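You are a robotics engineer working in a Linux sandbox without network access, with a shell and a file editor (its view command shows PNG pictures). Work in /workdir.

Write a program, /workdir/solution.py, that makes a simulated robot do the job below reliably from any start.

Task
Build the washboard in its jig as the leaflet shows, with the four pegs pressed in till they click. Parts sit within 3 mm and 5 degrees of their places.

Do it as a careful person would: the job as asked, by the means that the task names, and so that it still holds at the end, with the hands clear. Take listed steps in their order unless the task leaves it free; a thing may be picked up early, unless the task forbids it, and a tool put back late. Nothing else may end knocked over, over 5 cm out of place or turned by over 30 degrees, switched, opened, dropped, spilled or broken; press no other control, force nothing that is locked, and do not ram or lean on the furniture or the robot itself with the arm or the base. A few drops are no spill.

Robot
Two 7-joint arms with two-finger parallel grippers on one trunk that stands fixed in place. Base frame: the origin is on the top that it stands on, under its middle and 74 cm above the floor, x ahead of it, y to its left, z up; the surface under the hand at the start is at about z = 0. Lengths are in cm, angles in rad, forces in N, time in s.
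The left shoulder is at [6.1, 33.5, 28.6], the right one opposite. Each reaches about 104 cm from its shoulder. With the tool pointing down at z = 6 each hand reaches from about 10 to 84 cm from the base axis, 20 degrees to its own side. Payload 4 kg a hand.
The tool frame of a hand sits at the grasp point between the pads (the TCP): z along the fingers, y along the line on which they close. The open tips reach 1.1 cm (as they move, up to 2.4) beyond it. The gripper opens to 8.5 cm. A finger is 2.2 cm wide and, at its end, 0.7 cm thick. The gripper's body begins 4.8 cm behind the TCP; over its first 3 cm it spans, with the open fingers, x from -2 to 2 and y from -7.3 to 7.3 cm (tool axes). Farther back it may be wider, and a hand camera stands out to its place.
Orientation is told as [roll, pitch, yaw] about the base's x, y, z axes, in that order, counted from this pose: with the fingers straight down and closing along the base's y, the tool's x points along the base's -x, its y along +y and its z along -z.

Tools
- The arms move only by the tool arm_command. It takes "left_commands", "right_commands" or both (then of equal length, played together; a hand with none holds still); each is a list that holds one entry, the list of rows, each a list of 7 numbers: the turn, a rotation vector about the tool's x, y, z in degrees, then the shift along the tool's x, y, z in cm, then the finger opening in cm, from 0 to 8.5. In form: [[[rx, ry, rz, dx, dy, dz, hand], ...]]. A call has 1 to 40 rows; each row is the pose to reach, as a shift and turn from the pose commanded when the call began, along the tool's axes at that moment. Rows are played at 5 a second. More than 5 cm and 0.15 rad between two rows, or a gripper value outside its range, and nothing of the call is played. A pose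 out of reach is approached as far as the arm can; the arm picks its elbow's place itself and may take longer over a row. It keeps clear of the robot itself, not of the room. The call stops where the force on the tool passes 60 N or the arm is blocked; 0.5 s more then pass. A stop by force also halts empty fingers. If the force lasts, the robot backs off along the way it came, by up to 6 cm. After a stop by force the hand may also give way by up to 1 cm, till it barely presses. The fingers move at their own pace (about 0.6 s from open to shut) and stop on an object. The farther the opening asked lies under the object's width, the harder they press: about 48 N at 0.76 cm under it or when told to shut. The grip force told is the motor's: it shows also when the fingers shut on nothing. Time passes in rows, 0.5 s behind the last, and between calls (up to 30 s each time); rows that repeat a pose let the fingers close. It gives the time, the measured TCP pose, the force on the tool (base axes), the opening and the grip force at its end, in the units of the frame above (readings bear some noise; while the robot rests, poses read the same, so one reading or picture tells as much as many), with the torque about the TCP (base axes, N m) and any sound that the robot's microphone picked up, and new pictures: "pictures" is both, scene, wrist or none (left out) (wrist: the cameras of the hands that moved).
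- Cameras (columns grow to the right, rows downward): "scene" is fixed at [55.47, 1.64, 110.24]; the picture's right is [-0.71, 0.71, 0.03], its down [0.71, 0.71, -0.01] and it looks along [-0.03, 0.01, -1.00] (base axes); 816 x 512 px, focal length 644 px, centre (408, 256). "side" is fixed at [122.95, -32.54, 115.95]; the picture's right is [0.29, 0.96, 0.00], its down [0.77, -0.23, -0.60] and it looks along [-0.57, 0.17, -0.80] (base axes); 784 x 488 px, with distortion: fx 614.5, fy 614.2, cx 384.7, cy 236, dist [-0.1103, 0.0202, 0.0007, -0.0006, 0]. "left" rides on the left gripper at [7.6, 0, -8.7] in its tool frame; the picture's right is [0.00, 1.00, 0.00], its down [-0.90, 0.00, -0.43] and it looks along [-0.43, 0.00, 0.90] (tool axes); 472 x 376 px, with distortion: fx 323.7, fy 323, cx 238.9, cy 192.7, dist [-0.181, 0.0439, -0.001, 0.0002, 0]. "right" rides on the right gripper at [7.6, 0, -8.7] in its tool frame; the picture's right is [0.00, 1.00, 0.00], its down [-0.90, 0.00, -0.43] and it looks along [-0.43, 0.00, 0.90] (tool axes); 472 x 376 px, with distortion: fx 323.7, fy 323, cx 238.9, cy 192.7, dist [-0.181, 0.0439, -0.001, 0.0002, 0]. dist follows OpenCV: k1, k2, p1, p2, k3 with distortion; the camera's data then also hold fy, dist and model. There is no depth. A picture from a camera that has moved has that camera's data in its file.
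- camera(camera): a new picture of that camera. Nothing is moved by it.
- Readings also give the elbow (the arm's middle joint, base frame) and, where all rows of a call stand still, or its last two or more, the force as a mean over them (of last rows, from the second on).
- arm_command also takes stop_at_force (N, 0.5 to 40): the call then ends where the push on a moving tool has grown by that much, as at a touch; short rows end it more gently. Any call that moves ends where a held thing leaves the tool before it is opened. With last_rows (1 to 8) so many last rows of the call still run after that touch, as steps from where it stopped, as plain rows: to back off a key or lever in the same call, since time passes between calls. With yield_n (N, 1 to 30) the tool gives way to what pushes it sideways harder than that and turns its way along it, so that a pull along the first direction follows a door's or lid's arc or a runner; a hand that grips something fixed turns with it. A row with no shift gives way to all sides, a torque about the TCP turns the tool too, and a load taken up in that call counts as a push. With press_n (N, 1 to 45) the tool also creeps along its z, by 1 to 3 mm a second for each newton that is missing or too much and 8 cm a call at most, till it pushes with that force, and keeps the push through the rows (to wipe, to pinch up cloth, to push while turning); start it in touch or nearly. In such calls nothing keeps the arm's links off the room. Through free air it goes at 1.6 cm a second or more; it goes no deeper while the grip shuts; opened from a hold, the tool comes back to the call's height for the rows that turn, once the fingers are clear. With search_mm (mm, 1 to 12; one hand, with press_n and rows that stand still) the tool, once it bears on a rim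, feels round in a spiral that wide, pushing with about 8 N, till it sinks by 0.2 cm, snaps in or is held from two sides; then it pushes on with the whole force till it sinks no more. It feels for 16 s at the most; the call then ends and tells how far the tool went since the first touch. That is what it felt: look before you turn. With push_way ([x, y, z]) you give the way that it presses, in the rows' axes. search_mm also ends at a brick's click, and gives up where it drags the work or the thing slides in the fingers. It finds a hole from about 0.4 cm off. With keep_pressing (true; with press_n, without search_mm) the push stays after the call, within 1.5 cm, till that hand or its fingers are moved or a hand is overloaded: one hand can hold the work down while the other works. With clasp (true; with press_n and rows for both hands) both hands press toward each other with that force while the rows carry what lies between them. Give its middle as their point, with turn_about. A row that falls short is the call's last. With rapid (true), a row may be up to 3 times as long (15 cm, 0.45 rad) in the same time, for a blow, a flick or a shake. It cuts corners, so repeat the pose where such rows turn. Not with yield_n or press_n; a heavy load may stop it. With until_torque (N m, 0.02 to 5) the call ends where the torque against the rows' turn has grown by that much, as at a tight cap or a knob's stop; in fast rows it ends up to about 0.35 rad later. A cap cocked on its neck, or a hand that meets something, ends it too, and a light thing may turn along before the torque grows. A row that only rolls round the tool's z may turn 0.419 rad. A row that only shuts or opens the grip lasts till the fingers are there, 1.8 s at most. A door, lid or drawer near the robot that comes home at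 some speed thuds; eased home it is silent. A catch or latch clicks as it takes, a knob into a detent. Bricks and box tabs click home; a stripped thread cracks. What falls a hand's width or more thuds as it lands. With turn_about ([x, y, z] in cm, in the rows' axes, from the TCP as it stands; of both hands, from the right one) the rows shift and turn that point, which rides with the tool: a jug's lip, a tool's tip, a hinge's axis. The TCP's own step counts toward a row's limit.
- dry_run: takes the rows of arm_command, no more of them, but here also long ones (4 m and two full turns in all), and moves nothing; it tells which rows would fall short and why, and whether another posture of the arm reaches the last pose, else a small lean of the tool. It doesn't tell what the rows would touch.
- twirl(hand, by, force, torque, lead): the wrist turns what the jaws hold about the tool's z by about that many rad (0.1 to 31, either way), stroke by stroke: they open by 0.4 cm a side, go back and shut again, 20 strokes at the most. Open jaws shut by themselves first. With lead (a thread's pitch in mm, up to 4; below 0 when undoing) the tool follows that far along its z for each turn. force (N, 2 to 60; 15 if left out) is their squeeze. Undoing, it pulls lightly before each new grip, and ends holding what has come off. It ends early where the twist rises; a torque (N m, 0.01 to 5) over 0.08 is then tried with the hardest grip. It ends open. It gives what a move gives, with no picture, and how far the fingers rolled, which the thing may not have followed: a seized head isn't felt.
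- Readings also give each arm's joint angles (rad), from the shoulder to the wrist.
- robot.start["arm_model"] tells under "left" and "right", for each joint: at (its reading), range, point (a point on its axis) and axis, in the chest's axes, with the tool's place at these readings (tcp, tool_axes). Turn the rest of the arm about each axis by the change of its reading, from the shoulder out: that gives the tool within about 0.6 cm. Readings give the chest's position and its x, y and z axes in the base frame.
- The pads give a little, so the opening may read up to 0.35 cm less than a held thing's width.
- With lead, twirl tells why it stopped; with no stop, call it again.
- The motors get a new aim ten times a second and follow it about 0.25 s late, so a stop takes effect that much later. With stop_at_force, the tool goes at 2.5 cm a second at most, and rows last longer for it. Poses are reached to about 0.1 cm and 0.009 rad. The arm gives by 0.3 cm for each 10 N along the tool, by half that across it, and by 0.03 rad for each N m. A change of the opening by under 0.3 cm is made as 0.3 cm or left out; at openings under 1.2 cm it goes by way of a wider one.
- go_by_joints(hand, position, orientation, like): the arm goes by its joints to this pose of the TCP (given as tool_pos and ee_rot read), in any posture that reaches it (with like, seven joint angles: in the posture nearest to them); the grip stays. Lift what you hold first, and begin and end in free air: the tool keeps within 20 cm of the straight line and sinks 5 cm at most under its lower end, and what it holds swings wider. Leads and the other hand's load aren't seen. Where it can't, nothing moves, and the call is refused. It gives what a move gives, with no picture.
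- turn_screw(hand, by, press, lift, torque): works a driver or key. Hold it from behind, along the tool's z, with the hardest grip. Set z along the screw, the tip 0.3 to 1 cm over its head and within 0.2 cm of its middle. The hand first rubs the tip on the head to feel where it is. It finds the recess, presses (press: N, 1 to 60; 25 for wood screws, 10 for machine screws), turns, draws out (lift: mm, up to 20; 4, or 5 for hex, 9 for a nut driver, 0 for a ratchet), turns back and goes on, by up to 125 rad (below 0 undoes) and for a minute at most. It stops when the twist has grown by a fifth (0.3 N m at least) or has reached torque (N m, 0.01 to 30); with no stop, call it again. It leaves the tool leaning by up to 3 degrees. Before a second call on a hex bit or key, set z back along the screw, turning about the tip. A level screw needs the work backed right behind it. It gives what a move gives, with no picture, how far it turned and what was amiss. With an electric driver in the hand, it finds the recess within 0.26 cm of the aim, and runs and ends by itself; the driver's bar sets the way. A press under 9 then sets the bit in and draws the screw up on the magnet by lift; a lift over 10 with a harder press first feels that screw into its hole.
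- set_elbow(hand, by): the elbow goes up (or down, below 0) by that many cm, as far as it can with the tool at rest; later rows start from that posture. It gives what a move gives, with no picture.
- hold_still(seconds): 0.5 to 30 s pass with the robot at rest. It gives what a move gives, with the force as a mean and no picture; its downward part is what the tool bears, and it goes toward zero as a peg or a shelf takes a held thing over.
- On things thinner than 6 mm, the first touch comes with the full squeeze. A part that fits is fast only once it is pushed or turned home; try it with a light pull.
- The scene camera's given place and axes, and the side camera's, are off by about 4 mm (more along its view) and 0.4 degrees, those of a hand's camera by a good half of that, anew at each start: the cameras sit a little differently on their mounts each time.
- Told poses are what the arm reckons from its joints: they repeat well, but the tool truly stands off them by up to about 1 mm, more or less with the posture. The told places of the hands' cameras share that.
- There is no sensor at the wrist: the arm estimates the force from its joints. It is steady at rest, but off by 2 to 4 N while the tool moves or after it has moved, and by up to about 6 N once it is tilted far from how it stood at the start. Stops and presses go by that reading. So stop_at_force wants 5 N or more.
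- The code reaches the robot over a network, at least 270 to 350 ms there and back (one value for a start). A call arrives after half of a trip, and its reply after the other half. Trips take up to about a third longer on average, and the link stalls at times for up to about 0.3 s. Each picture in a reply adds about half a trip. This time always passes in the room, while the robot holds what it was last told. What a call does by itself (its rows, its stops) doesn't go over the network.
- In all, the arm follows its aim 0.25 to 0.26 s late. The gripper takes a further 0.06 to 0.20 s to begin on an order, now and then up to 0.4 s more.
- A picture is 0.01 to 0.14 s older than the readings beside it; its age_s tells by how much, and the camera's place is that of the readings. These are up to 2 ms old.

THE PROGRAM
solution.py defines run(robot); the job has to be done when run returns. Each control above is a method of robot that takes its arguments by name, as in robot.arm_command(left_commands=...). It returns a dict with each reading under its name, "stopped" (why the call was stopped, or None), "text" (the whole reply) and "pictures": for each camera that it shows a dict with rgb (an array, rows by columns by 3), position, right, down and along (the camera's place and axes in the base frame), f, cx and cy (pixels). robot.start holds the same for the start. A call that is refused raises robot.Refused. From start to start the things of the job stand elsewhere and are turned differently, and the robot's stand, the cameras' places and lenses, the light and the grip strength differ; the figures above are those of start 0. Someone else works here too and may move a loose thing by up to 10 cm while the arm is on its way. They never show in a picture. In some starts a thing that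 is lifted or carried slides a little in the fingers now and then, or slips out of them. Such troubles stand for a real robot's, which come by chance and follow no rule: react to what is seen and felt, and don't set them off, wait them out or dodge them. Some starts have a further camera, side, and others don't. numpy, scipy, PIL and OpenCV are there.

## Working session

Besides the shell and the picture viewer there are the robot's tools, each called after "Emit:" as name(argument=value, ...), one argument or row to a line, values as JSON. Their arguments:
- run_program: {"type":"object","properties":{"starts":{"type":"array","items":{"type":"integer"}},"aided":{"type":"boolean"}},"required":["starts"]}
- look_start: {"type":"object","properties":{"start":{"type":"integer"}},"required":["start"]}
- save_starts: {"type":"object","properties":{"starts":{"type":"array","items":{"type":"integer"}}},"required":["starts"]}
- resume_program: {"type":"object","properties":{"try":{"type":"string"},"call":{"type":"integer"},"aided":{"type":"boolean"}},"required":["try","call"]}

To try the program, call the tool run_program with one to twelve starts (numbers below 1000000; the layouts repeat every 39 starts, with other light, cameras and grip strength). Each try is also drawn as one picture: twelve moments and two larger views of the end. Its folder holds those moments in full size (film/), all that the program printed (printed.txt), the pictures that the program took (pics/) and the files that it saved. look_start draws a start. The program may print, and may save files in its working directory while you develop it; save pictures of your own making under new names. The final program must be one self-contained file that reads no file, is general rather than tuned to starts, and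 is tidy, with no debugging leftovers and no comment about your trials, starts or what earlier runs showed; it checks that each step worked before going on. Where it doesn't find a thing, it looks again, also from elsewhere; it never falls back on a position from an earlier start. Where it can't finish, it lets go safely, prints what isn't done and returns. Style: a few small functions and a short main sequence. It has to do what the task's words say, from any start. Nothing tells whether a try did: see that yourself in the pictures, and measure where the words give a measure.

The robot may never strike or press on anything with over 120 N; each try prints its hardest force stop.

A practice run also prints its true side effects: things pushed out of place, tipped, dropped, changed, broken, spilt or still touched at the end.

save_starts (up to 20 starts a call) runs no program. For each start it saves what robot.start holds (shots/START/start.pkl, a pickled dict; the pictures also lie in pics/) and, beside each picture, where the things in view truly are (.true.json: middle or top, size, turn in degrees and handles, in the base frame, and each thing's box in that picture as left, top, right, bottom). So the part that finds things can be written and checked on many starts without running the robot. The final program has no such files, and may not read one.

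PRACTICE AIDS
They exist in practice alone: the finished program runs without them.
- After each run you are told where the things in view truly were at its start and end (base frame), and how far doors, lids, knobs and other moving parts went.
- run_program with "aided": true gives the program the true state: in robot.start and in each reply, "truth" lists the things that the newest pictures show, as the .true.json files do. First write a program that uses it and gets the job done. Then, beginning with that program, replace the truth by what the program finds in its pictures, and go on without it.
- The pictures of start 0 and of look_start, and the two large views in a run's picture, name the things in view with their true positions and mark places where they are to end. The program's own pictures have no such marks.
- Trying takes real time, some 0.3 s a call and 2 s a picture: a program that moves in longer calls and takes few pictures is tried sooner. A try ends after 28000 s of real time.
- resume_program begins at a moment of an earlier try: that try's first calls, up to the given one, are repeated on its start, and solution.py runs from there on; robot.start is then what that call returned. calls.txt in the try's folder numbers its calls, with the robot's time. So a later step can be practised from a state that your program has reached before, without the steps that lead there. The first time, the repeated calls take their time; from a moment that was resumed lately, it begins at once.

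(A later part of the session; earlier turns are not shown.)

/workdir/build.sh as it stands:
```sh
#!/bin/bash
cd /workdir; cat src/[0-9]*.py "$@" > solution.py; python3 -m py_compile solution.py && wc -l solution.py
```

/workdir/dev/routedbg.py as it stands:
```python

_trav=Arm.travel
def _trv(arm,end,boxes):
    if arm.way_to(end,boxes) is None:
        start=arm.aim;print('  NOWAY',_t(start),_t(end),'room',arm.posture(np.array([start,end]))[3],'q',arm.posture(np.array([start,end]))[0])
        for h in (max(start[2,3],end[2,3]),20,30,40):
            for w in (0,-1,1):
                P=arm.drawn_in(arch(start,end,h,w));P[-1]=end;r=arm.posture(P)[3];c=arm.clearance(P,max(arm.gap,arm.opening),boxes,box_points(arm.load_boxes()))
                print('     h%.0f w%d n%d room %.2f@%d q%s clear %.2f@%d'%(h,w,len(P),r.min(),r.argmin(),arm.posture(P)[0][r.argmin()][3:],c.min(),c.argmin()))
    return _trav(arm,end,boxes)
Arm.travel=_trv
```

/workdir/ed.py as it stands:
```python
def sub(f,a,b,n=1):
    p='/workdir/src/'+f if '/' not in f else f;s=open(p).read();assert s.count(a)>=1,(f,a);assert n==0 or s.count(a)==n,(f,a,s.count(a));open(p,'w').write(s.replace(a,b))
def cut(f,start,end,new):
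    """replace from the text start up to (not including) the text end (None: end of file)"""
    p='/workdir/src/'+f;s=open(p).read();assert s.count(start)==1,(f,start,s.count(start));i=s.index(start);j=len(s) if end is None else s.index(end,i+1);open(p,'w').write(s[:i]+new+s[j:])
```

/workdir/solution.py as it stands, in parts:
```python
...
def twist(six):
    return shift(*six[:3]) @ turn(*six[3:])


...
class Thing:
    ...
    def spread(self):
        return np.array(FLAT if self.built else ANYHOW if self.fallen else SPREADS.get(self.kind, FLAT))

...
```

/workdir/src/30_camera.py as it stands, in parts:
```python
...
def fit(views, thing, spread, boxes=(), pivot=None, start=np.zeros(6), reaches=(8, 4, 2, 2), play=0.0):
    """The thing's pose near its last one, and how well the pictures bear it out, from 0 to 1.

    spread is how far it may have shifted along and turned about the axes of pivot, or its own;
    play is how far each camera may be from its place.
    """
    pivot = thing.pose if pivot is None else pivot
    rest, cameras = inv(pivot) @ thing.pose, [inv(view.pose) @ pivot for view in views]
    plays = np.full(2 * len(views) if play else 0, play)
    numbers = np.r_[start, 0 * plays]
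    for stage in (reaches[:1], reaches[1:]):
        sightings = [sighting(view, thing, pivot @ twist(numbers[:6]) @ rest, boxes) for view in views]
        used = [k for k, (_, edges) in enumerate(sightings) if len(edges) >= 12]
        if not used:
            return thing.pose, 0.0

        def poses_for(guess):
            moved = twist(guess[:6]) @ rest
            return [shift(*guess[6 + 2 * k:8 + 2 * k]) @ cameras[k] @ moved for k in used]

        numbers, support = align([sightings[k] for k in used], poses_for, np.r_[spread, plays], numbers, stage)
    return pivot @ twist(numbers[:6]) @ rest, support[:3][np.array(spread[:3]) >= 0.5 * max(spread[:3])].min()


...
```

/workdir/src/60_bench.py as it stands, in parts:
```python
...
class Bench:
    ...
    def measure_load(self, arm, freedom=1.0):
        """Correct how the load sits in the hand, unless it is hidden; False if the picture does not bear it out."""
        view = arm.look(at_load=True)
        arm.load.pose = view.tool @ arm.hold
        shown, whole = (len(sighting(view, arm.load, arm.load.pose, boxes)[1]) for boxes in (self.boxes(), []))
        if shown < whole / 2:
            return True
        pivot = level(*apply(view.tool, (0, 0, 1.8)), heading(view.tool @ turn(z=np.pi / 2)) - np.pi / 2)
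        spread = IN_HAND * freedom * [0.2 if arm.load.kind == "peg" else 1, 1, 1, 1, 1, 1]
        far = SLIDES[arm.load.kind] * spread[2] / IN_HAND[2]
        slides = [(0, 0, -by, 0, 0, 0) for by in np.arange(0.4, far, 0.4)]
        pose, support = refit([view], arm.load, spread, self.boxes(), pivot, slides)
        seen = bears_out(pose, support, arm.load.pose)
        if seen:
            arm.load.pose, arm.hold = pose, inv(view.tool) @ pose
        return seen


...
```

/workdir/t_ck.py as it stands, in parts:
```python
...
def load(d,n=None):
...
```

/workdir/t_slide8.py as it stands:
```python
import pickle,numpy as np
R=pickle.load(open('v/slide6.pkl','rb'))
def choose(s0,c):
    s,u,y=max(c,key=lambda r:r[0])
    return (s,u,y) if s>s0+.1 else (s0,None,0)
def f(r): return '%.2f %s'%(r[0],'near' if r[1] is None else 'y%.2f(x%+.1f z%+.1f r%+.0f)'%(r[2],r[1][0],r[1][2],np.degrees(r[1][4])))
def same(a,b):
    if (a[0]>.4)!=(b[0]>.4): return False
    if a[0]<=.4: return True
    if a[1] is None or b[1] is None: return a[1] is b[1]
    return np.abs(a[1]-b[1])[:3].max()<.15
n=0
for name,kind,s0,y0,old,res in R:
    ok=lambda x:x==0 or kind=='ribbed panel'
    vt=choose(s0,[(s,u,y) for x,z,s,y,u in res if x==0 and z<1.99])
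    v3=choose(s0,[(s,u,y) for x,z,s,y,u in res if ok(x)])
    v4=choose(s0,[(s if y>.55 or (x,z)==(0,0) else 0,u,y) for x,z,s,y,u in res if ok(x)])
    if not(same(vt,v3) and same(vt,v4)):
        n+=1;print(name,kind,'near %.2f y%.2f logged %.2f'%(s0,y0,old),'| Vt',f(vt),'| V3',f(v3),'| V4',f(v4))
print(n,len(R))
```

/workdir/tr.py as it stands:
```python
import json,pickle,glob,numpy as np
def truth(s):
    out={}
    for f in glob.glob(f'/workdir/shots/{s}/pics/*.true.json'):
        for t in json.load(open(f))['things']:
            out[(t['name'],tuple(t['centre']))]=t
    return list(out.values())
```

```bash
cd /workdir; sed -e 's/if x==0 and z<1.99/if x==0 and (z<1.99 or kind=="rail")/' -e 's/v3=choose(s0,\[(s,u,y)/v3=choose(s0,[(s if (x,z)==(0,0) else min(s,y),u,y)/' -e 's/v4=choose(s0,\[(s if y>.55 or (x,z)==(0,0) else 0,u,y)/v4=choose(s0,[(min(s,1.5*y-.2) if (x,z)!=(0,0) else s,u,y)/' t_slide8.py > t_slide9.py; python3 t_slide9.py
```

```text
028/40:60 head board near 0.11 y0.52 logged 0.47 | Vt 0.47 y0.57(x-0.1 z+0.3 r+3) | V3 0.87 y0.87(x-0.2 z-2.5 r-0) | V4 1.00 y0.87(x-0.2 z-2.5 r-0)
028/40:80 head board near 0.35 y0.72 logged 1.00 | Vt 1.00 y0.82(x+0.2 z-1.2 r+1) | V3 0.95 y1.00(x-0.0 z-1.0 r+0) | V4 1.00 y0.82(x+0.2 z-1.2 r+1)
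029/35:84 head board near 0.00 y0.00 logged 0.00 | Vt 0.00 near | V3 0.41 y0.43(x-0.1 z-1.0 r+1) | V4 0.41 y0.43(x-0.1 z-1.0 r+1)
030/105:57 head board near 0.41 y0.71 logged 1.00 | Vt 1.00 y0.78(x+0.2 z-0.7 r+1) | V3 0.90 y0.58(x-0.3 z+0.4 r-0) | V4 0.96 y0.78(x+0.2 z-0.7 r+1)
030/107:105 head board near 0.24 y0.36 logged 0.39 | Vt 0.39 y0.38(x-0.0 z+0.0 r+1) | V3 0.52 y0.54(x+0.0 z-2.1 r-0) | V4 0.52 y0.54(x+0.0 z-2.1 r-0)
030/107:106 head board near 0.09 y0.34 logged 0.23 | Vt 0.23 y0.29(x-0.0 z+0.0 r+1) | V3 0.55 y0.55(x-1.2 z-0.7 r-2) | V4 0.60 y0.55(x-1.2 z-0.7 r-2)
031/112:57 head board near 0.25 y0.66 logged 1.00 | Vt 1.00 y0.88(x+0.0 z-0.7 r+0) | V3 0.99 y0.59(x-0.2 z+0.1 r+0) | V4 1.00 y0.88(x+0.0 z-0.7 r+0)
031/115:74 head board near 0.37 y0.82 logged 1.00 | Vt 1.00 y0.80(x+0.3 z-0.9 r+2) | V3 0.90 y0.80(x-0.3 z+0.2 r-0) | V4 1.00 y0.80(x+0.3 z-0.9 r+2)
031/131:54 head board near 0.43 y0.97 logged 1.00 | Vt 1.00 y0.93(x+0.0 z-0.2 r+1) | V3 1.00 y0.93(x+0.0 z-0.2 r+1) | V4 1.00 y0.94(x-0.4 z+0.1 r+3)
033/157:82 ribbed panel near 0.43 y0.36 logged 0.43 | Vt 0.43 near | V3 0.95 y0.95(x-0.7 z-2.8 r-0) | V4 0.98 y0.95(x-0.7 z-2.8 r-0)
033/159:59 head board near 0.43 y0.80 logged 1.00 | Vt 1.00 y0.89(x-0.2 z-0.1 r+3) | V3 0.92 y0.53(x-0.4 z+0.1 r+4) | V4 1.00 y0.89(x-0.2 z-0.1 r+3)
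033/171:58 head board near 0.40 y0.68 logged 1.00 | Vt 1.00 y0.88(x+0.4 z-0.8 r+1) | V3 0.89 y0.89(x+0.1 z-0.7 r-0) | V4 1.00 y0.88(x+0.4 z-0.8 r+1)
12 385
```

```bash
cd /workdir; grep -n "fit(" src/*.py | cut -c1-190; sed -n '/^def best_fit/,/^def /p' src/50_find.py
```

```text
src/30_camera.py:129:def fit(views, thing, spread, boxes=(), pivot=None, start=np.zeros(6), reaches=(8, 4, 2, 2), play=0.0):
src/30_camera.py:157:def refit(views, thing, spread, boxes, pivot=None, starts=()):
src/30_camera.py:159:    fits = [fit(views, thing, np.divide(spread, 3), boxes, pivot, reaches=(2.5, 2, 2))]
src/30_camera.py:161:        fits += [fit(views, thing, spread, boxes, pivot, np.array(start, float)) for start in (np.zeros(6), *starts)]
src/50_find.py:119:def best_fit(views, thing, boxes):
src/50_find.py:125:        fits = [fit(views, Thing(thing.kind, start @ change), thing.spread, boxes) for change in changes]
src/50_find.py:165:            thing.pose, support = (thing.pose, 1) if thing.kind == "peg" else best_fit(views, thing, known)
src/50_find.py:216:        pose = at_rest(fit(pictures, Thing("peg", pose), spread, boxes, reaches=reaches, play=0.05)[0], boxes)
src/50_find.py:218:        return fit(pictures, Thing("peg", pose), spread, boxes, frame(head_of(pose)), reaches=reaches[-3:], play=0.05)
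src/60_bench.py:135:        pose, support = refit(views, thing, thing.spread if spread is None else spread, self.boxes(thing), pivot)
src/60_bench.py:155:        pose, support = refit([view], arm.load, spread, self.boxes(), pivot, slides)
src/60_bench.py:219:        return 0 < refit(pictures, part, part.spread, bench.boxes(part))[1] < 0.35
src/70_work.py:134:        return fit(views, hole, (0.15, 0.15, 0.1, 0.01, 0.01, 0.01), bench.boxes(), reaches=(4, 2, 2))[1] or 0.45
src/70_work.py:146:        pose, support = best_fit(bench.look_over(rough.arm, rough.pose @ rough.grasp, 9), part, bench.boxes(part))
src/70_work.py:148:        pose, support = best_fit(bench.look_closely(bench.arms, part.pose[:3, 3], 23, part), part, bench.boxes(part))
def best_fit(views, thing, boxes):
    """The best fit near the thing's last pose, or near those that its likely changes lead to."""
    changes = [np.eye(4), *CHANGES.get((thing.kind, thing.fallen), [])]
    best = thing.pose, 0.0
    for _ in range(3):
        start = best[0]
        fits = [fit(views, Thing(thing.kind, start @ change), thing.spread, boxes) for change in changes]
        best = best_of([best, *fits])
        if best[1] < 0.15 or (distance(best[0], start) < 0.3 and angle_between(best[0], start) < 0.1):
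            break
    return best


def apart(a, b):
```

```bash
cd /workdir; python3 - <<'EOF'
from ed import *
sub('30_camera.py','''    return pivot @ twist(numbers[:6]) @ rest, support[:3][np.array(spread[:3]) >= 0.5 * max(spread[:3])].min()
''','''    free = np.array(spread[:3]) >= 0.5 * max(spread[:3])
    far_off = norm(start) > 1.8          # there, other edges may pass for the thing's own: all axes have to agree
    return pivot @ twist(numbers[:6]) @ rest, support[:3][free | far_off].min()
''')
sub('60_bench.py','''        slides = [(0, 0, -by, 0, 0, 0) for by in np.arange(0.4, far, 0.4)]
''','''        ribs = (0, -0.5, 0.5) if arm.load.kind == "ribbed panel" else (0,)
        slides = [(x, 0, -by, 0, 0, 0) for x, by in product(ribs, np.arange(0.4, far, 0.4))]
''')
EOF
./build.sh; awk 'length>120{print FILENAME": "FNR": "length}' solution.py; OMP_NUM_THREADS=1 timeout 500 python3 smoke.py 0 6 13 2>&1 | tail
```

```text
1910 solution.py
0: t881 n502 cpu9 lle rra rra rra rra rhe rri rle rpe75 rpe0 rpe75 rpe0 | OK
6: t885 n503 cpu8 lle rra rra rra rra lhe lri rle rpe0 rpe0 rpe0 rpe0 | OK
src:651: UserWarning: Gimbal lock detected. Setting third angle to zero since it is not possible to uniquely determine all angles.
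13: t1091 n602 cpu22 lle rra rra rra rra lhe lri rle rpe90 down rpe90 lpe120 down rpe45 rpe60 down rpe75 rpe0 | OK
```

```bash
cd /workdir; cat src/10_geometry.py src/20_shapes.py; cat src/50_find.py
```

```text
"""Builds the washboard in its jig: leg, four rails, two boards, second leg, four pegs.

Lengths are in cm and angles in rad. A pose is a 4 x 4 matrix in the base frame, unless it is
said to be in another. Parts are found in the pictures of the hand cameras, and measured by laying
the edges of their known shapes on those in the picture: before the grasp, in the hand, and in place.
"""
from collections import Counter, namedtuple
from copy import copy
from itertools import product

import cv2
import numpy as np
from numpy.linalg import inv, norm
from scipy.spatial.transform import Rotation

# ---------------------------------------------------------------- sizes of the kit

JIG_TOP = 1.0                        # the floor of the jig; its x runs from HEAD to FEET
MORTISES = (-15.2, -8.0, -3.0, 10.5)  # along a leg, from its middle
RAIL_BODY, RAIL_END = 6.5, 8.4       # from a rail's middle to its shoulders and to its ends
BOARD_HALF_HEIGHT = 6.45
PEG_HEAD, PEG_SHANK, PEG_HALF = 0.95, 0.28, 1.2   # two radii, and the length of head and of shank
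TRAY_TOP = 0.8                       # the parts are laid out on trays
HOLDERS = (-9.6, -3.2, 3.2, 9.6)     # along the rail tray, from its middle
RIB = 0.87                           # from one rib of the panel to the next
BOARDS = ("head board", "ribbed panel")
UP = np.array([0.0, 0.0, 1.0])


class Stuck(Exception):
    """A step did not work out; astray is a thing that has to be looked for anew."""

    def __init__(self, why, astray=None):
        super().__init__(why)
        self.astray = astray


# ---------------------------------------------------------------- poses


def frame(position=(0, 0, 0), axes=np.eye(3)):
    pose = np.eye(4)
    pose[:3, :3], pose[:3, 3] = axes, position
    return pose


def shift(x=0.0, y=0.0, z=0.0):
    return frame((x, y, z))


def turn(x=0.0, y=0.0, z=0.0):
    return frame(axes=Rotation.from_rotvec([x, y, z]).as_matrix())


def twist(six):
    return shift(*six[:3]) @ turn(*six[3:])


def untwist(pose):
    return np.r_[pose[:3, 3], Rotation.from_matrix(pose[:3, :3]).as_rotvec()]


def level(x, y, z, yaw):
    return shift(x, y, z) @ turn(z=yaw)


AROUND = [turn(z=yaw) for yaw in np.arange(24) * np.pi / 12]


def heading(pose):
    return np.arctan2(pose[1, 0], pose[0, 0])


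def apply(pose, points):
    return np.asarray(points) @ pose[:3, :3].T + pose[:3, 3]


def distance(a, b):
    return norm(a[:3, 3] - b[:3, 3])


def angle_between(a, b):
    return norm(untwist(inv(a) @ b)[3:])


def wrap(angle):
    return (angle + np.pi) % (2 * np.pi) - np.pi


def swing(start, end):
    """The rotation vector of the least turn that takes one direction to another."""
    axis = np.cross(start, end)
    if norm(axis) < 1e-9:
        return np.array([np.pi * (start @ end < 0), 0, 0])
    return axis / norm(axis) * np.arctan2(norm(axis), start @ end)


def line(start, end, step, turn_step=0.12):
    """Evenly spaced poses after start, up to end."""
    change = untwist(inv(start) @ end)
    count = int(max(1, np.ceil(norm(change[:3]) / step), np.ceil(norm(change[3:]) / turn_step)))
    return [start @ twist(change * k / count) for k in range(1, count + 1)]


def box(middle, half):
    return frame(middle), np.array(half, float)


def placed(pose, boxes):
    return [(pose @ place, half) for place, half in boxes]


def box_points(boxes, spacing=1.5):
    """Points that fill the boxes."""
    grids = [apply(place, list(product(*(np.linspace(-size, size, int(2 * size / spacing) + 2) for size in half))))
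             for place, half in boxes]
    return np.concatenate([np.zeros((0, 3)), *grids])


def beyond(points, place, half):
    """How far each point is from a box; below 0 inside it."""
    x, y, z = np.moveaxis(np.abs((points - place[:3, 3]) @ place[:3, :3]) - half, -1, 0)
    outside = np.sqrt(np.maximum(x, 0) ** 2 + np.maximum(y, 0) ** 2 + np.maximum(z, 0) ** 2)
    return outside + np.minimum(np.maximum(np.maximum(x, y), z), 0)


def gaps(centres, radii, boxes, enough=2.0):
    """For each row of balls: how near it comes to the boxes, up to a gap that is enough."""
    nearest, middles = np.full(len(centres), enough, float), centres.mean(1)
    sizes = (norm(centres - middles[:, None], axis=2) + radii).max(1)
    for one in boxes:
        near = beyond(middles, *one) < sizes + nearest
        if near.any():
            nearest[near] = np.minimum(nearest[near], (beyond(centres[near], *one) - radii).min(1))
    return nearest


def hidden(eye, points, boxes):
    """Which points have a box between them and the eye."""
    blocked = np.zeros(len(points), bool)
    for place, half in boxes:
        start = (eye - place[:3, 3]) @ place[:3, :3]
        rays = (points - eye) @ place[:3, :3] + 1e-12
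        near, far = (0.01 - half - start) / rays, (half - 0.01 - start) / rays
        enter, leave = np.minimum(near, far).max(1), np.maximum(near, far).min(1)
        blocked |= (enter < leave) & (enter < 1) & (leave > 0)
    return blocked


# ---------------------------------------------------------------- shapes


class Shape:
    """Boxes that stand for a thing, and points on its edges, each with the edge's direction and darker side."""

    def __init__(self, *boxes):
        self.boxes = list(boxes)
        self.edges = np.zeros((0, 3, 3))

    def add(self, points, along, darker=(0, 0, 0)):
        self.edges = np.r_[self.edges, np.stack(np.broadcast_arrays(points, along, darker), axis=1)]

    def line(self, start, end, count, darker=(0, 0, 0)):
        along = np.subtract(end, start)
        self.add(np.linspace(start, end, count + 2)[1:-1], along / norm(along), darker)

    def rectangle(self, middle, half_x, half_y, counts, dark_inside=0):
        x, y, z = middle
        for side in (-1, 1):
            dark = -side * dark_inside
            self.line((x - half_x, y + side * half_y, z), (x + half_x, y + side * half_y, z), counts[0], (0, dark, 0))
            self.line((x + side * half_x, y - half_y, z), (x + side * half_x, y + half_y, z), counts[1], (dark, 0, 0))

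    def circle(self, z, radius, count, dark_inside=0):
        angles = np.linspace(0, 2 * np.pi, count, endpoint=False)
        outward = np.c_[np.cos(angles), np.sin(angles), np.zeros(count)]
        self.add(radius * outward + z * UP, np.cross(UP, outward), -dark_inside * outward)

    def seen_from(self, eye):
        return self.edges


class Plate(Shape):
    """A plate on the table, known by its outline."""

    def __init__(self, half_x, half_y, top, dark, *boxes):
        super().__init__(box((0, 0, top / 2), (half_x, half_y, top / 2)), *boxes)
        self.dark = dark
        self.rectangle((0, 0, top), half_x, half_y, (int(2.5 * half_x) + 5, int(2.5 * half_y) + 5), dark_inside=1)

    def seen_from(self, eye):
        edges = self.edges.copy()
        edges[np.sum((eye - edges[:, 0]) * edges[:, 2], axis=1) < 0, 0, 2] = 0
        edges[:, 2] *= self.dark
        return edges


class Board(Shape):
    """Upright, with its faces toward y; known by its outline and, if it has ribs, by their ends."""

    def __init__(self, half_width, bevel, ribs=0):
        super().__init__(box((0, 0, 0), (half_width - 0.1, 0.1, BOARD_HALF_HEIGHT - 0.1)))
        self.core, self.bevel, self.ribs = np.array([half_width, 0.3, BOARD_HALF_HEIGHT]) - bevel, bevel, ribs
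        rate = np.pi * ribs / half_width
        for x, side in product(np.linspace(-half_width, half_width, 4 * ribs + 1)[1:-1], (-1, 1)):
            along = np.array([1, -side * 0.09 * rate * np.sin(rate * x), 0])
            self.add([(x, side * (0.21 + 0.09 * np.cos(rate * x)), BOARD_HALF_HEIGHT)], along / norm(along))

    def seen_from(self, eye):
        shape = Shape()
        for axis, signs in product(range(3), product((-1, 1), repeat=2)):
            out, along = np.insert(signs, axis, 0), np.eye(3)[axis]
            middle = out * self.core
            faces = np.sum(out * (eye - middle) > 0)
            normal = np.cross(along, eye - middle) if faces == 1 else out
            middle = middle + self.bevel * normal / norm(normal) * np.sign(normal @ out)
            if (faces == 1 or (faces == 2 and axis == 1)) and (axis > 0 or (out[2] > 0 and not self.ribs)):
                shape.line(middle - along * self.core, middle + along * self.core, 6 if axis == 1 else 16)
        return np.r_[self.edges, shape.edges]


class Peg(Shape):
    """Head up, with its neck at the origin; known by its outline."""

    radii, heights = (0.1, PEG_SHANK, PEG_SHANK, 0.94, 0.92, 0.82, 0.5), (-1.22, -1.1, -0.01, 0, 0.8, 1.02, 1.1)

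    def __init__(self):
        heads = [(turn(z=yaw) @ shift(z=PEG_HALF / 2), np.array([0.88, 0.37, PEG_HALF / 2]))
                 for yaw in np.arange(4) * np.pi / 4]
        super().__init__(*heads, box((0, 0, -PEG_HALF / 2), (PEG_SHANK, PEG_SHANK, PEG_HALF / 2)))
        for k in (0, 1, 3, 4, 5, 6):
            self.circle(self.heights[k], self.radii[k], int(8 + 32 * self.radii[k]))

    def seen_from(self, eye):
        sides = Shape()
        for k, side in product((1, 3), (-1, 1)):
            angle = np.arctan2(eye[1], eye[0]) + side * np.arccos(min(1, self.radii[k] / norm(eye[:2])))
            sides.line(*(apply(turn(z=angle), (self.radii[j], 0, self.heights[j])) for j in (k, k + 1)), 7)
        edges = np.r_[self.edges, sides.edges]
        points = edges[:, 0]
        edges[:, 2] = np.where(points[:, 2:] < 0, -0.5, 0.4) * PEG_HALF * UP - points
        toward = (eye - points) / norm(eye - points, axis=1, keepdims=True)
        rays = points + np.linspace(-2, 2, 61)[:, None, None] * toward
        radii = [np.interp(rays[..., 2] + dz, self.heights, self.radii, 0, 0) for dz in (-0.015, 0.015)]
        return edges[~(norm(rays[..., :2], axis=-1) < np.minimum(*radii) - 0.015).any(0)]


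def jig_shape():
    stops = [box((x, y, 1.5), (1.5, 0.4, 0.5)) for x in (-11.6, 13.5) for y in (-2.15, 2.15)]
    ends = [box((x, 0, 1.5), (0.4, 1.5, 0.5)) for x in (-17.55, 17.55)]
    return Plate(19, 4, JIG_TOP, True, *stops, *ends)


def leg_shape():
    cuts = np.reshape([-17, *np.add.outer(MORTISES, (-0.675, 0.675)).ravel(), 17], (-1, 2))
    shape = Shape(*(box((0, y, 0), (17, 0.41, 1)) for y in (-1.19, 1.19)),
                  *(box(((a + b) / 2, 0, 0), ((b - a) / 2, 1, 1)) for a, b in cuts))
    shape.rectangle((0, 0, 1), 17, 1.6, (44, 5))
    for x in MORTISES:
        shape.rectangle((x, 0, 1), 0.675, 0.775, (5, 5), dark_inside=1)
    return shape


def rail_shape():
    """Upright, with its grooves facing along x; only its upper tenon has a hole for a peg."""
    side, lip, tenon_x, tenon_y = 1.185, 0.38, 0.6, 0.7
    cheeks = [box((0, k * (side + lip) / 2, 0), (side, (side - lip) / 2, RAIL_BODY)) for k in (-1, 1)]
    shape = Shape(box((0, 0, 0), (tenon_x, tenon_y, RAIL_END - 0.05)), *cheeks)
    for i, j in product((-1, 1), repeat=2):
        shape.line((i * side, j * side, -RAIL_BODY), (i * side, j * side, RAIL_BODY), 14)
        shape.line((i * side, j * lip, -RAIL_BODY), (i * side, j * lip, RAIL_BODY), 14, darker=(0, -j, 0))
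        shape.line((-side, i * side, j * RAIL_BODY), (side, i * side, j * RAIL_BODY), 6)
        for k in (-1, 1):
            shape.line((i * side, j * lip, k * RAIL_BODY), (i * side, j * side, k * RAIL_BODY), 3)
            shape.line((i * tenon_x, j * tenon_y, k * RAIL_BODY), (i * tenon_x, j * tenon_y, k * RAIL_END), 3)
    shape.circle(RAIL_END, 0.295, 16, dark_inside=1)
    return shape


def hole_shape():
    """The hole in the end of a tenon."""
    shape = Shape()
    shape.circle(0, 0.295, 24, dark_inside=1)
    return shape


def rail_tray_shape():
    holders = [box((x, y, top / 2), (half, half, top / 2))
               for x, half, top in ((-3.2, 1.6, 2.9), (3.6, 1.2, 2.2)) for y in HOLDERS]
    return Plate(6.5, 12, TRAY_TOP, False, *holders)


def panel_tray_shape():
    holders = [box((x, 0, 1.6), (1.15, half, 1.6)) for x, half in ((-4.1, 4.9), (4.1, 2.35))]
    return Plate(7.5, 8.5, TRAY_TOP, False, *holders)


def leaflet_shape():
    """A sheet that leans toward y over its base plate."""
    sheet = shift(0, -2.9, 13.3) @ turn(x=-0.47), np.array([21.5, 0.8, 15.0])
    return Plate(21, 9.65, 0.3, False, sheet, box((0, 3, 9), (14, 5.5, 9)))


def pad_shape():
    """The pads of the open fingers, in the tool's frame."""
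    shape = Shape()
    for k in (-1, 1):
        shape.line((1.125, k * 4.39, -2.5), (1.125, k * 4.39, 0.6), 12, darker=(0, -k, 0))
        shape.line((1.125, k * 4.9, -2.5), (1.125, k * 4.9, -0.2), 10, darker=(0, k, 0))
        shape.line((1.125, k * 4.4, -2.74), (1.125, k * 4.9, -2.74), 4)
        shape.line((-1.125, k * 4.275, -2.5), (-1.125, k * 4.275, 0.6), 12, darker=(0, k, 0))
        shape.line((-0.7, k * 4.275, 1.06), (0.6, k * 4.275, 1.06), 6, darker=(0, 0, -1))
    return shape


PADS = pad_shape()
SHAPES = {"jig": jig_shape(), "leg": leg_shape(), "rail": rail_shape(), "peg": Peg(), "hole": hole_shape(),
          "head board": Board(2.95, 0.14), "ribbed panel": Board(6.1, 0.02, ribs=14),
          "rail tray": rail_tray_shape(), "panel tray": panel_tray_shape(),
          "leg tray": Plate(18.5, 6, TRAY_TOP, False), "leaflet": leaflet_shape()}

# How far a thing may be from where it was seen, along and about its axes.
FLAT = (0.5, 0.5, 0.01, 0.0003, 0.0003, 0.06)
ANYHOW = (0.5, 0.5, 0.5, 0.1, 0.1, 0.1)
SPREADS = {"leg": (0.5, 0.5, 0.2, 0.1, 0.01, 0.06), "rail": (0.5, 0.5, 0.01, 0.01, 0.01, 0.2),
           **dict.fromkeys(BOARDS, (0.5, 0.5, 0.01, 0.03, 0.0003, 0.1))}


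class Thing:
    """Something on the table, where it was last seen."""

    def __init__(self, kind, pose, fallen=False):
        self.kind, self.pose = kind, pose
        self.shape = SHAPES[kind]
        self.fallen = fallen    # whether it may lie anyhow, not as the kit is laid out
        self.source = pose      # where it was last picked up
        self.built = False      # whether it is in its place in the washboard
        self.pressed = False    # of a peg: whether it is home

    @property
    def spread(self):
        return np.array(FLAT if self.built else ANYHOW if self.fallen else SPREADS.get(self.kind, FLAT))

    def boxes(self):
        return placed(self.pose, self.shape.boxes)


# ---------------------------------------------------------------- finding things

TABLE = box((50, 0, -10), (200, 200, 10))
WHOLE_TABLE = (45, -5), (40, 50)                # its middle and half its size
CELL = 1 / 3                                    # of the maps that things are looked for in
DARK, BRIGHT, RED, PALE = (-1, 0, 0), (1, 0, 0), (1, -1, 0), (-1, 1, 0)   # weights of log red, green and blue
GREY, PLUM = (-1, 0, 1), (1, -2, 1)
PEG_TINT = PLUM, 0.12                           # and by how much a peg has more of it than what is around it


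def ring(inner, outer, z, counts, x=0.0, y=0.0):
    """Pairs of points, one on an inner and one on an outer rectangle."""
    pairs = []
    for side in (-1, 1):
        pairs += [((x + k, y + side * inner[1], z), (x + k, y + side * outer[1], z))
                  for k in np.linspace(-inner[0], inner[0], counts[0] + 2)[1:-1]]
        pairs += [((x + side * inner[0], y + k, z), (x + side * outer[0], y + k, z))
                  for k in np.linspace(-inner[1], inner[1], counts[1] + 2)[1:-1]]
    return pairs


def cue(tint, contrast, share, *pairs):
    """In each pair of points the first has more of the tint, by about the contrast, in this share of the views."""
    return tint, contrast, share, np.concatenate(pairs).astype(float)


def tray_look(least, half_x, half_y, counts):
    rim = ring((half_x - 0.6, half_y - 0.6), (half_x + 0.6, half_y + 0.6), 0.6, counts)
    return Look(least, [0], 120, [cue(PALE, 0.1, 0.5, rim)])


def lying_look(tint, contrast, pairs, lie):
    return Look(0.36, pairs[0][0][2] + UNDER, 72, [cue(tint, contrast, 0.5, pairs)], lie)


# How a thing looks from above: the least merit of a find, the heights and the number of headings to try,
# the cues, and the thing's pose in the level frame that the cues are given in.
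Look = namedtuple("Look", "least heights headings cues lie", defaults=[np.eye(4)])
UNDER = np.array([0, 0.9, 2, 3.2])              # how high what a fallen part lies on may be
LABELS = [((x, 3, 1), (x, -3, 1)) for x in (-16.8, -16, -15.2, -14.4, 14.8, 15.6, 16.4, 17.2)]
SHEET = [ring((19.5, 0), (23, 6), z, (count, 1), y=z / 2 - 9.4) for z, count in ((8, 0), (16, 0), (24, 6))]
LEG_CUES = [cue(DARK, 0.9, 0.5, *(ring((0.2, 0.25), (1.15, 1.2), 1, (1, 1), x) for x in MORTISES))]
RAIL_CUES = [cue(DARK, 0.7, 0.6, ring((0, 0), (0.55, 0.55), RAIL_END, (1, 1))),
             cue(RED, 0.15, 0.9, *(ring((0.3, 0.3), (2.6, 2.6), z, (1, 1)) for z in (-4.4, 0.6, 5.6)))]
HEAD_CUES = [cue(*tint, 0.6, ring((0.5, 0.5), (1.5, 1.5), 0, (3, 3))) for tint in ((DARK, 0.35), PEG_TINT)]
BOARD_CUES = [cue(RED, 0.4, 0.5, *(ring((2.4, 0), (3.8, 2.5), z, (3, 1)) for z in (-2.3, 1.7, 5.7)))]
PANEL_CUES = [cue(GREY, 0.3, 0.8, *(ring((5.5, 0), (7, 2.5), z, (4, 1)) for z in (-2.3, 1.7, 5.7)))]
LAID_OUT = {
    "jig": Look(0.25, [0], 180, [cue(DARK, 0.5, 0.5, ring((18.2, 3.2), (19.8, 4.8), 0.5, (10, 4)), LABELS)]),
    "leaflet": Look(0.15, [0], 90, [cue(GREY, 0.4, 0.8, ring((19.5, 8.2), (22.5, 11.2), 0, (8, 4)), *SHEET)]),
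    "leg": Look(0.4, [1.8], 240, LEG_CUES),
    "rail": Look(0.22, [9.4], 1, RAIL_CUES),
    "head board": Look(0.25, [7.3], 72, BOARD_CUES),
    "ribbed panel": Look(0.18, [7.3], 72, PANEL_CUES),
    "rail tray": tray_look(0.18, 6.5, 12, (6, 10)),
    "leg tray": tray_look(0.15, 18.5, 6, (14, 5)),
    "panel tray": tray_look(0.18, 7.5, 8.5, (7, 8)),
}
FALLEN = {
    "leg": [Look(0.36, 1 + UNDER, 240, LEG_CUES)],
    "rail": [Look(0.22, RAIL_END + UNDER, 1, RAIL_CUES),
             lying_look(BRIGHT, 0.2, ring((7, 0.8), (7.2, 1.7), 1.2, (8, 0)), turn(y=np.pi / 2)),
             lying_look(DARK, 0.4, ring((7, 0), (7, 0.8), 1.2, (8, 0)), turn(y=np.pi / 2))],     # with a groove on top
    "head board": [lying_look(RED, 0.4, ring((2.3, 5.8), (3.7, 7.2), 0.3, (3, 6)), turn(x=np.pi / 2))],
    "ribbed panel": [lying_look(GREY, 0.4, ring((5.3, 5.6), (6.9, 7.3), 0.3, (5, 5)), turn(x=np.pi / 2))],
    "peg": [Look(0.3, [0.8, 1.7, 2.9], 1, HEAD_CUES, shift(z=-PEG_HALF / 2))],
}
PEG_ON_TOP = FALLEN["peg"][0]._replace(heights=[19])


def tint_map(views, tinted, points, share):
    """The tint that a share of the views has at a grid of points; NaN where none shows them."""
    layers = np.sort([sample(image, view.pixels(points)) for view, image in zip(views, tinted)], axis=0)
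    rank = np.maximum(np.isfinite(layers).sum(0, keepdims=True) - 1, 0) * (1 - share)
    return np.mean([np.take_along_axis(layers, k.astype(int), 0)[0] for k in (rank, rank + 0.5)], axis=0)


def scan(views, look, middle, half, masks, count):
    """For each height of a look: the poses in a rectangle of the table that best have it, with scores from 0 to 1."""
    yaws = np.arange(look.headings) * 2 * np.pi / look.headings
    corner, (rows, columns) = np.subtract(middle[:2], half), (int(2 * size / CELL) for size in half)
    tints = [[view.tinted(tint, masks) / contrast for view in views] for tint, contrast, _, _ in look.cues]
    for height in look.heights:
        scores = np.zeros((len(yaws), rows, columns), np.float32)
        for tinted, (_, _, share, pairs) in zip(tints, look.cues):
            margin = int(norm(pairs[..., :2], axis=-1).max() / CELL) + 2
            ground = corner + CELL * (np.dstack(np.indices((rows + 2 * margin, columns + 2 * margin))) - margin)
            for z in np.unique(pairs[..., 2]):
                plane = tint_map(views, tinted, np.dstack([ground, np.full(ground.shape[:2], height + z)]), share)
                in_plane = pairs[pairs[:, 0, 2] == z]
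                for yaw, score in zip(yaws, scores):
                    for ends in np.rint(apply(turn(z=yaw), in_plane)[..., :2] / CELL).astype(int) + margin:
                        more, less = (plane[i:i + rows, j:j + columns] for i, j in ends)
                        score += np.fmin(np.fmax(more - less, 0), 1) / (len(pairs) * len(look.cues))
        best = scores.max(0)
        peaks = np.argwhere(best == cv2.dilate(best, np.ones((9, 9))))
        for i, j in peaks[np.argsort(-best[tuple(peaks.T)])[:count]]:
            pose = level(*corner + CELL * np.array([i, j]), height, yaws[scores[:, i, j].argmax()])
            yield pose @ look.lie, best[i, j]


SWAYS = [shift(y=y + 6.5 * lean) @ turn(lean, 0, yaw)
         for y, lean, yaw in product((-1.2, 0, 1.2), (-0.04, 0.04), (-0.15, 0, 0.15))]
RIBS = [shift(count * RIB) for count in (-2, -1, 1, 2)]
TILTS = [turn(*0.2 * axis) for axis in (*np.eye(3), *-np.eye(3))]
CHANGES = {   # by kind, and whether it has fallen: the changes of a pose that a fit does not find by itself
    ("leaflet", False): [shift(y=y) for y in (-1.5, 1.5)],
    ("leg", False): [shift(z=-0.8), *(shift(z=-0.3) @ turn(roll) for roll in (-0.25, 0.25))],
    ("rail", False): [turn(z=k * np.pi / 6) for k in range(1, 6)],
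    ("head board", False): SWAYS,
    ("ribbed panel", False): SWAYS + RIBS,
    ("leg", True): [*TILTS, turn(y=-0.1), turn(y=0.1), shift(z=-0.8), shift(z=0.8)],
    ("rail", True): [*TILTS, shift(z=-1.5), shift(z=1.5), *(turn(z=k * np.pi / 6) for k in range(1, 6))],
    ("head board", True): [*TILTS, shift(y=-0.8), shift(y=0.8)],
    ("ribbed panel", True): [*TILTS, shift(y=-0.8), shift(y=0.8), turn(y=np.pi / 2), *RIBS],
}


def best_fit(views, thing, boxes):
    """The best fit near the thing's last pose, or near those that its likely changes lead to."""
    changes = [np.eye(4), *CHANGES.get((thing.kind, thing.fallen), [])]
    best = thing.pose, 0.0
    for _ in range(3):
        start = best[0]
        fits = [fit(views, Thing(thing.kind, start @ change), thing.spread, boxes) for change in changes]
        best = best_of([best, *fits])
        if best[1] < 0.15 or (distance(best[0], start) < 0.3 and angle_between(best[0], start) < 0.1):
            break
    return best


def apart(a, b):
    return norm((a.pose - b.pose)[:3, 3] * [1, 1, 0.5]) > 1.6


def credit(thing, boxes, slack):
    """1 for a thing that may lie where it is; less if it would be in the air, or sunk into the table or the boxes."""
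    if not thing.fallen:
        return 1
    if thing.kind == "peg":
        return 1 if 0.2 < gaps(head_of(thing.pose)[None, None], 0, [TABLE, *boxes], 4)[0] < 3 else 0.5
    points = box_points(thing.boxes(), 1)
    here, lower = gaps(np.array([points, points - slack * UP]), 0, [TABLE, *boxes])
    return 1 if here > -slack and lower < min(0, here - 0.1) else 0.6


def surest(rated, count):
    """So many of the things with the highest ratings, no two in one place; each entry begins with rating and thing."""
    kept = []
    for entry in sorted(rated, key=lambda entry: -entry[0]):
        if len(kept) < count and all(apart(entry[1], other[1]) for other in kept):
            kept.append(entry)
    return kept


def confirm(views, guesses, known, count):
    """So many of the guesses, the surest first, as far as the edges in the pictures bear them out.

    A guess is a rating, a thing, and its score in units of the least merit. Pegs are too small for
    this: they are taken on their score.
    """
    finds = []
    for rating, thing, score in sorted(guesses, key=lambda guess: -guess[0]):
        if score > 1 and (len(finds) < count or rating > finds[-1][0]):
            thing.pose, support = (thing.pose, 1) if thing.kind == "peg" else best_fit(views, thing, known)
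            support *= credit(thing, known, 0.6)
            if score * support > 1:
                finds = surest([*finds, (rating * support, thing)], count)
    return [thing for _, thing in finds]


def head_of(pose):
    return apply(pose, PEG_HALF / 2 * UP)


def peg_pose(head, slant, yaw):
    return frame(head) @ turn(z=yaw) @ turn(y=slant) @ shift(z=-PEG_HALF / 2)


def at_rest(pose, boxes):
    """A peg's pose set plumb or level if it nearly is, and with its head on what is under it.

    Of a plumb peg the pictures show only the head: if that is high, the peg stands on its shank.
    """
    head, slant = head_of(pose), np.arccos(np.clip(pose[2, 2], -1, 1))
    column = head * [1, 1, 0] + np.arange(0, head[2], 0.02)[:, None] * UP
    ground = column[gaps(column[:, None], 0, boxes) < 0, 2].max(initial=0)
    if min(slant, np.pi - slant) < 0.3:
        slant = np.pi * (max(ground, head[2] - PEG_HALF / 2) < 1.9)
    elif abs(slant - np.pi / 2) < 0.08:
        slant = np.pi / 2
    radii, heights = np.array([Peg.radii[3:], Peg.heights[3:]])
    resting = ground + np.max(radii * np.sin(slant) - (heights - PEG_HALF / 2) * np.cos(slant))
    head[2] = resting if abs(resting - head[2]) < 0.7 else head[2]
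    return peg_pose(head, slant, np.arctan2(pose[1, 2], pose[0, 2]))


def stands_out(views, thing, boxes):
    """How much of the thing's outline is clearly darker inside than outside, from 0 to 1."""
    steps = [np.zeros(30)]
    for view, edges in (sighting(view, thing, thing.pose, boxes) for view in views):
        if len(edges):
            pixels, _, normals, darker = drawn_edges(view, edges, inv(view.pose) @ thing.pose)
            inside, outside = sample(view.rgb[..., 0], np.array([pixels + by * darker * normals for by in (2.5, -2.5)]))
            steps.append(np.clip((outside - inside) / CLEAR, -1, 1))
    return np.concatenate(steps).mean()


def peg_at(views, near, boxes):
    """The pose of a peg whose head is near this point, and how well the pictures bear it out.

    Its colour tells it from its shadow; its edges then give the exact place.
    """
    def resting(pictures, pose, freedom, reaches):
        spread = freedom * np.array([0.4, 0.4, 0.4, 0.2, 0.2, 0.001])
        pose = at_rest(fit(pictures, Thing("peg", pose), spread, boxes, reaches=reaches, play=0.05)[0], boxes)
        spread = freedom * np.array([0.4, 0.4, 0.001, 0.001, 0.001, 0.15])
        return fit(pictures, Thing("peg", pose), spread, boxes, frame(head_of(pose)), reaches=reaches[-3:], play=0.05)

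    def rated(pose):
        pose, support = resting(views, pose, 0.3, (2.5, 2, 2))
        peg = Thing("peg", pose, True)
        return pose, (0.7 * stands_out(plum, peg, boxes) + 0.3 * support) * credit(peg, boxes, 0)

    plum = [view.in_tint(*PEG_TINT) for view in views]
    slants = [(slant, k * 2 * np.pi / count) for slant, count in ((0, 1), (np.pi, 1), (np.pi / 2, 12), (2.2, 8))
              for k in range(count)]
    look = Look(0, np.maximum(near[2] + np.array([-1, 0, 1]), 0.6), 1, HEAD_CUES)
    starts = [peg_pose(spot[:3, 3], *way) for spot, _ in scan(views, look, near, (2.5, 2.5), [], 1) for way in slants]
    best = best_of([rated(resting(plum, start, 1, (8, 5, 3, 2, 2))[0]) for start in starts])
    for _ in range(2):
        best = best_of([best, *(rated(frame(0.2 * way[:3, 0]) @ best[0]) for way in AROUND[::4])])
    return best
```

```bash
cd /workdir; sed -n 651p solution.py; grep -n "as_euler" solution.py smoke.py; tail -5 solution.py; cp solution.py sol_034.py; rm -rf src_good2; cp -r src src_good2
```

```text
            self.reply = self.robot.arm_command(**{f"{self.hand}_commands": [rows]}, **options)
solution.py:727:        angles = Rotation.from_matrix((pose @ DOWN)[:3, :3]).as_euler("xyz")
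smoke.py:45:                r.state[h+'_tool_pos']=p[:3,3].copy();r.state[h+'_ee_rot']=g.Rotation.from_matrix((p@g.DOWN)[:3,:3]).as_euler('xyz');r.state[h+'_joint angles']=[0]*7

def run(robot):
    bench = Bench(robot)
    attempt(Bench.wake, bench)
    finish(bench)
```

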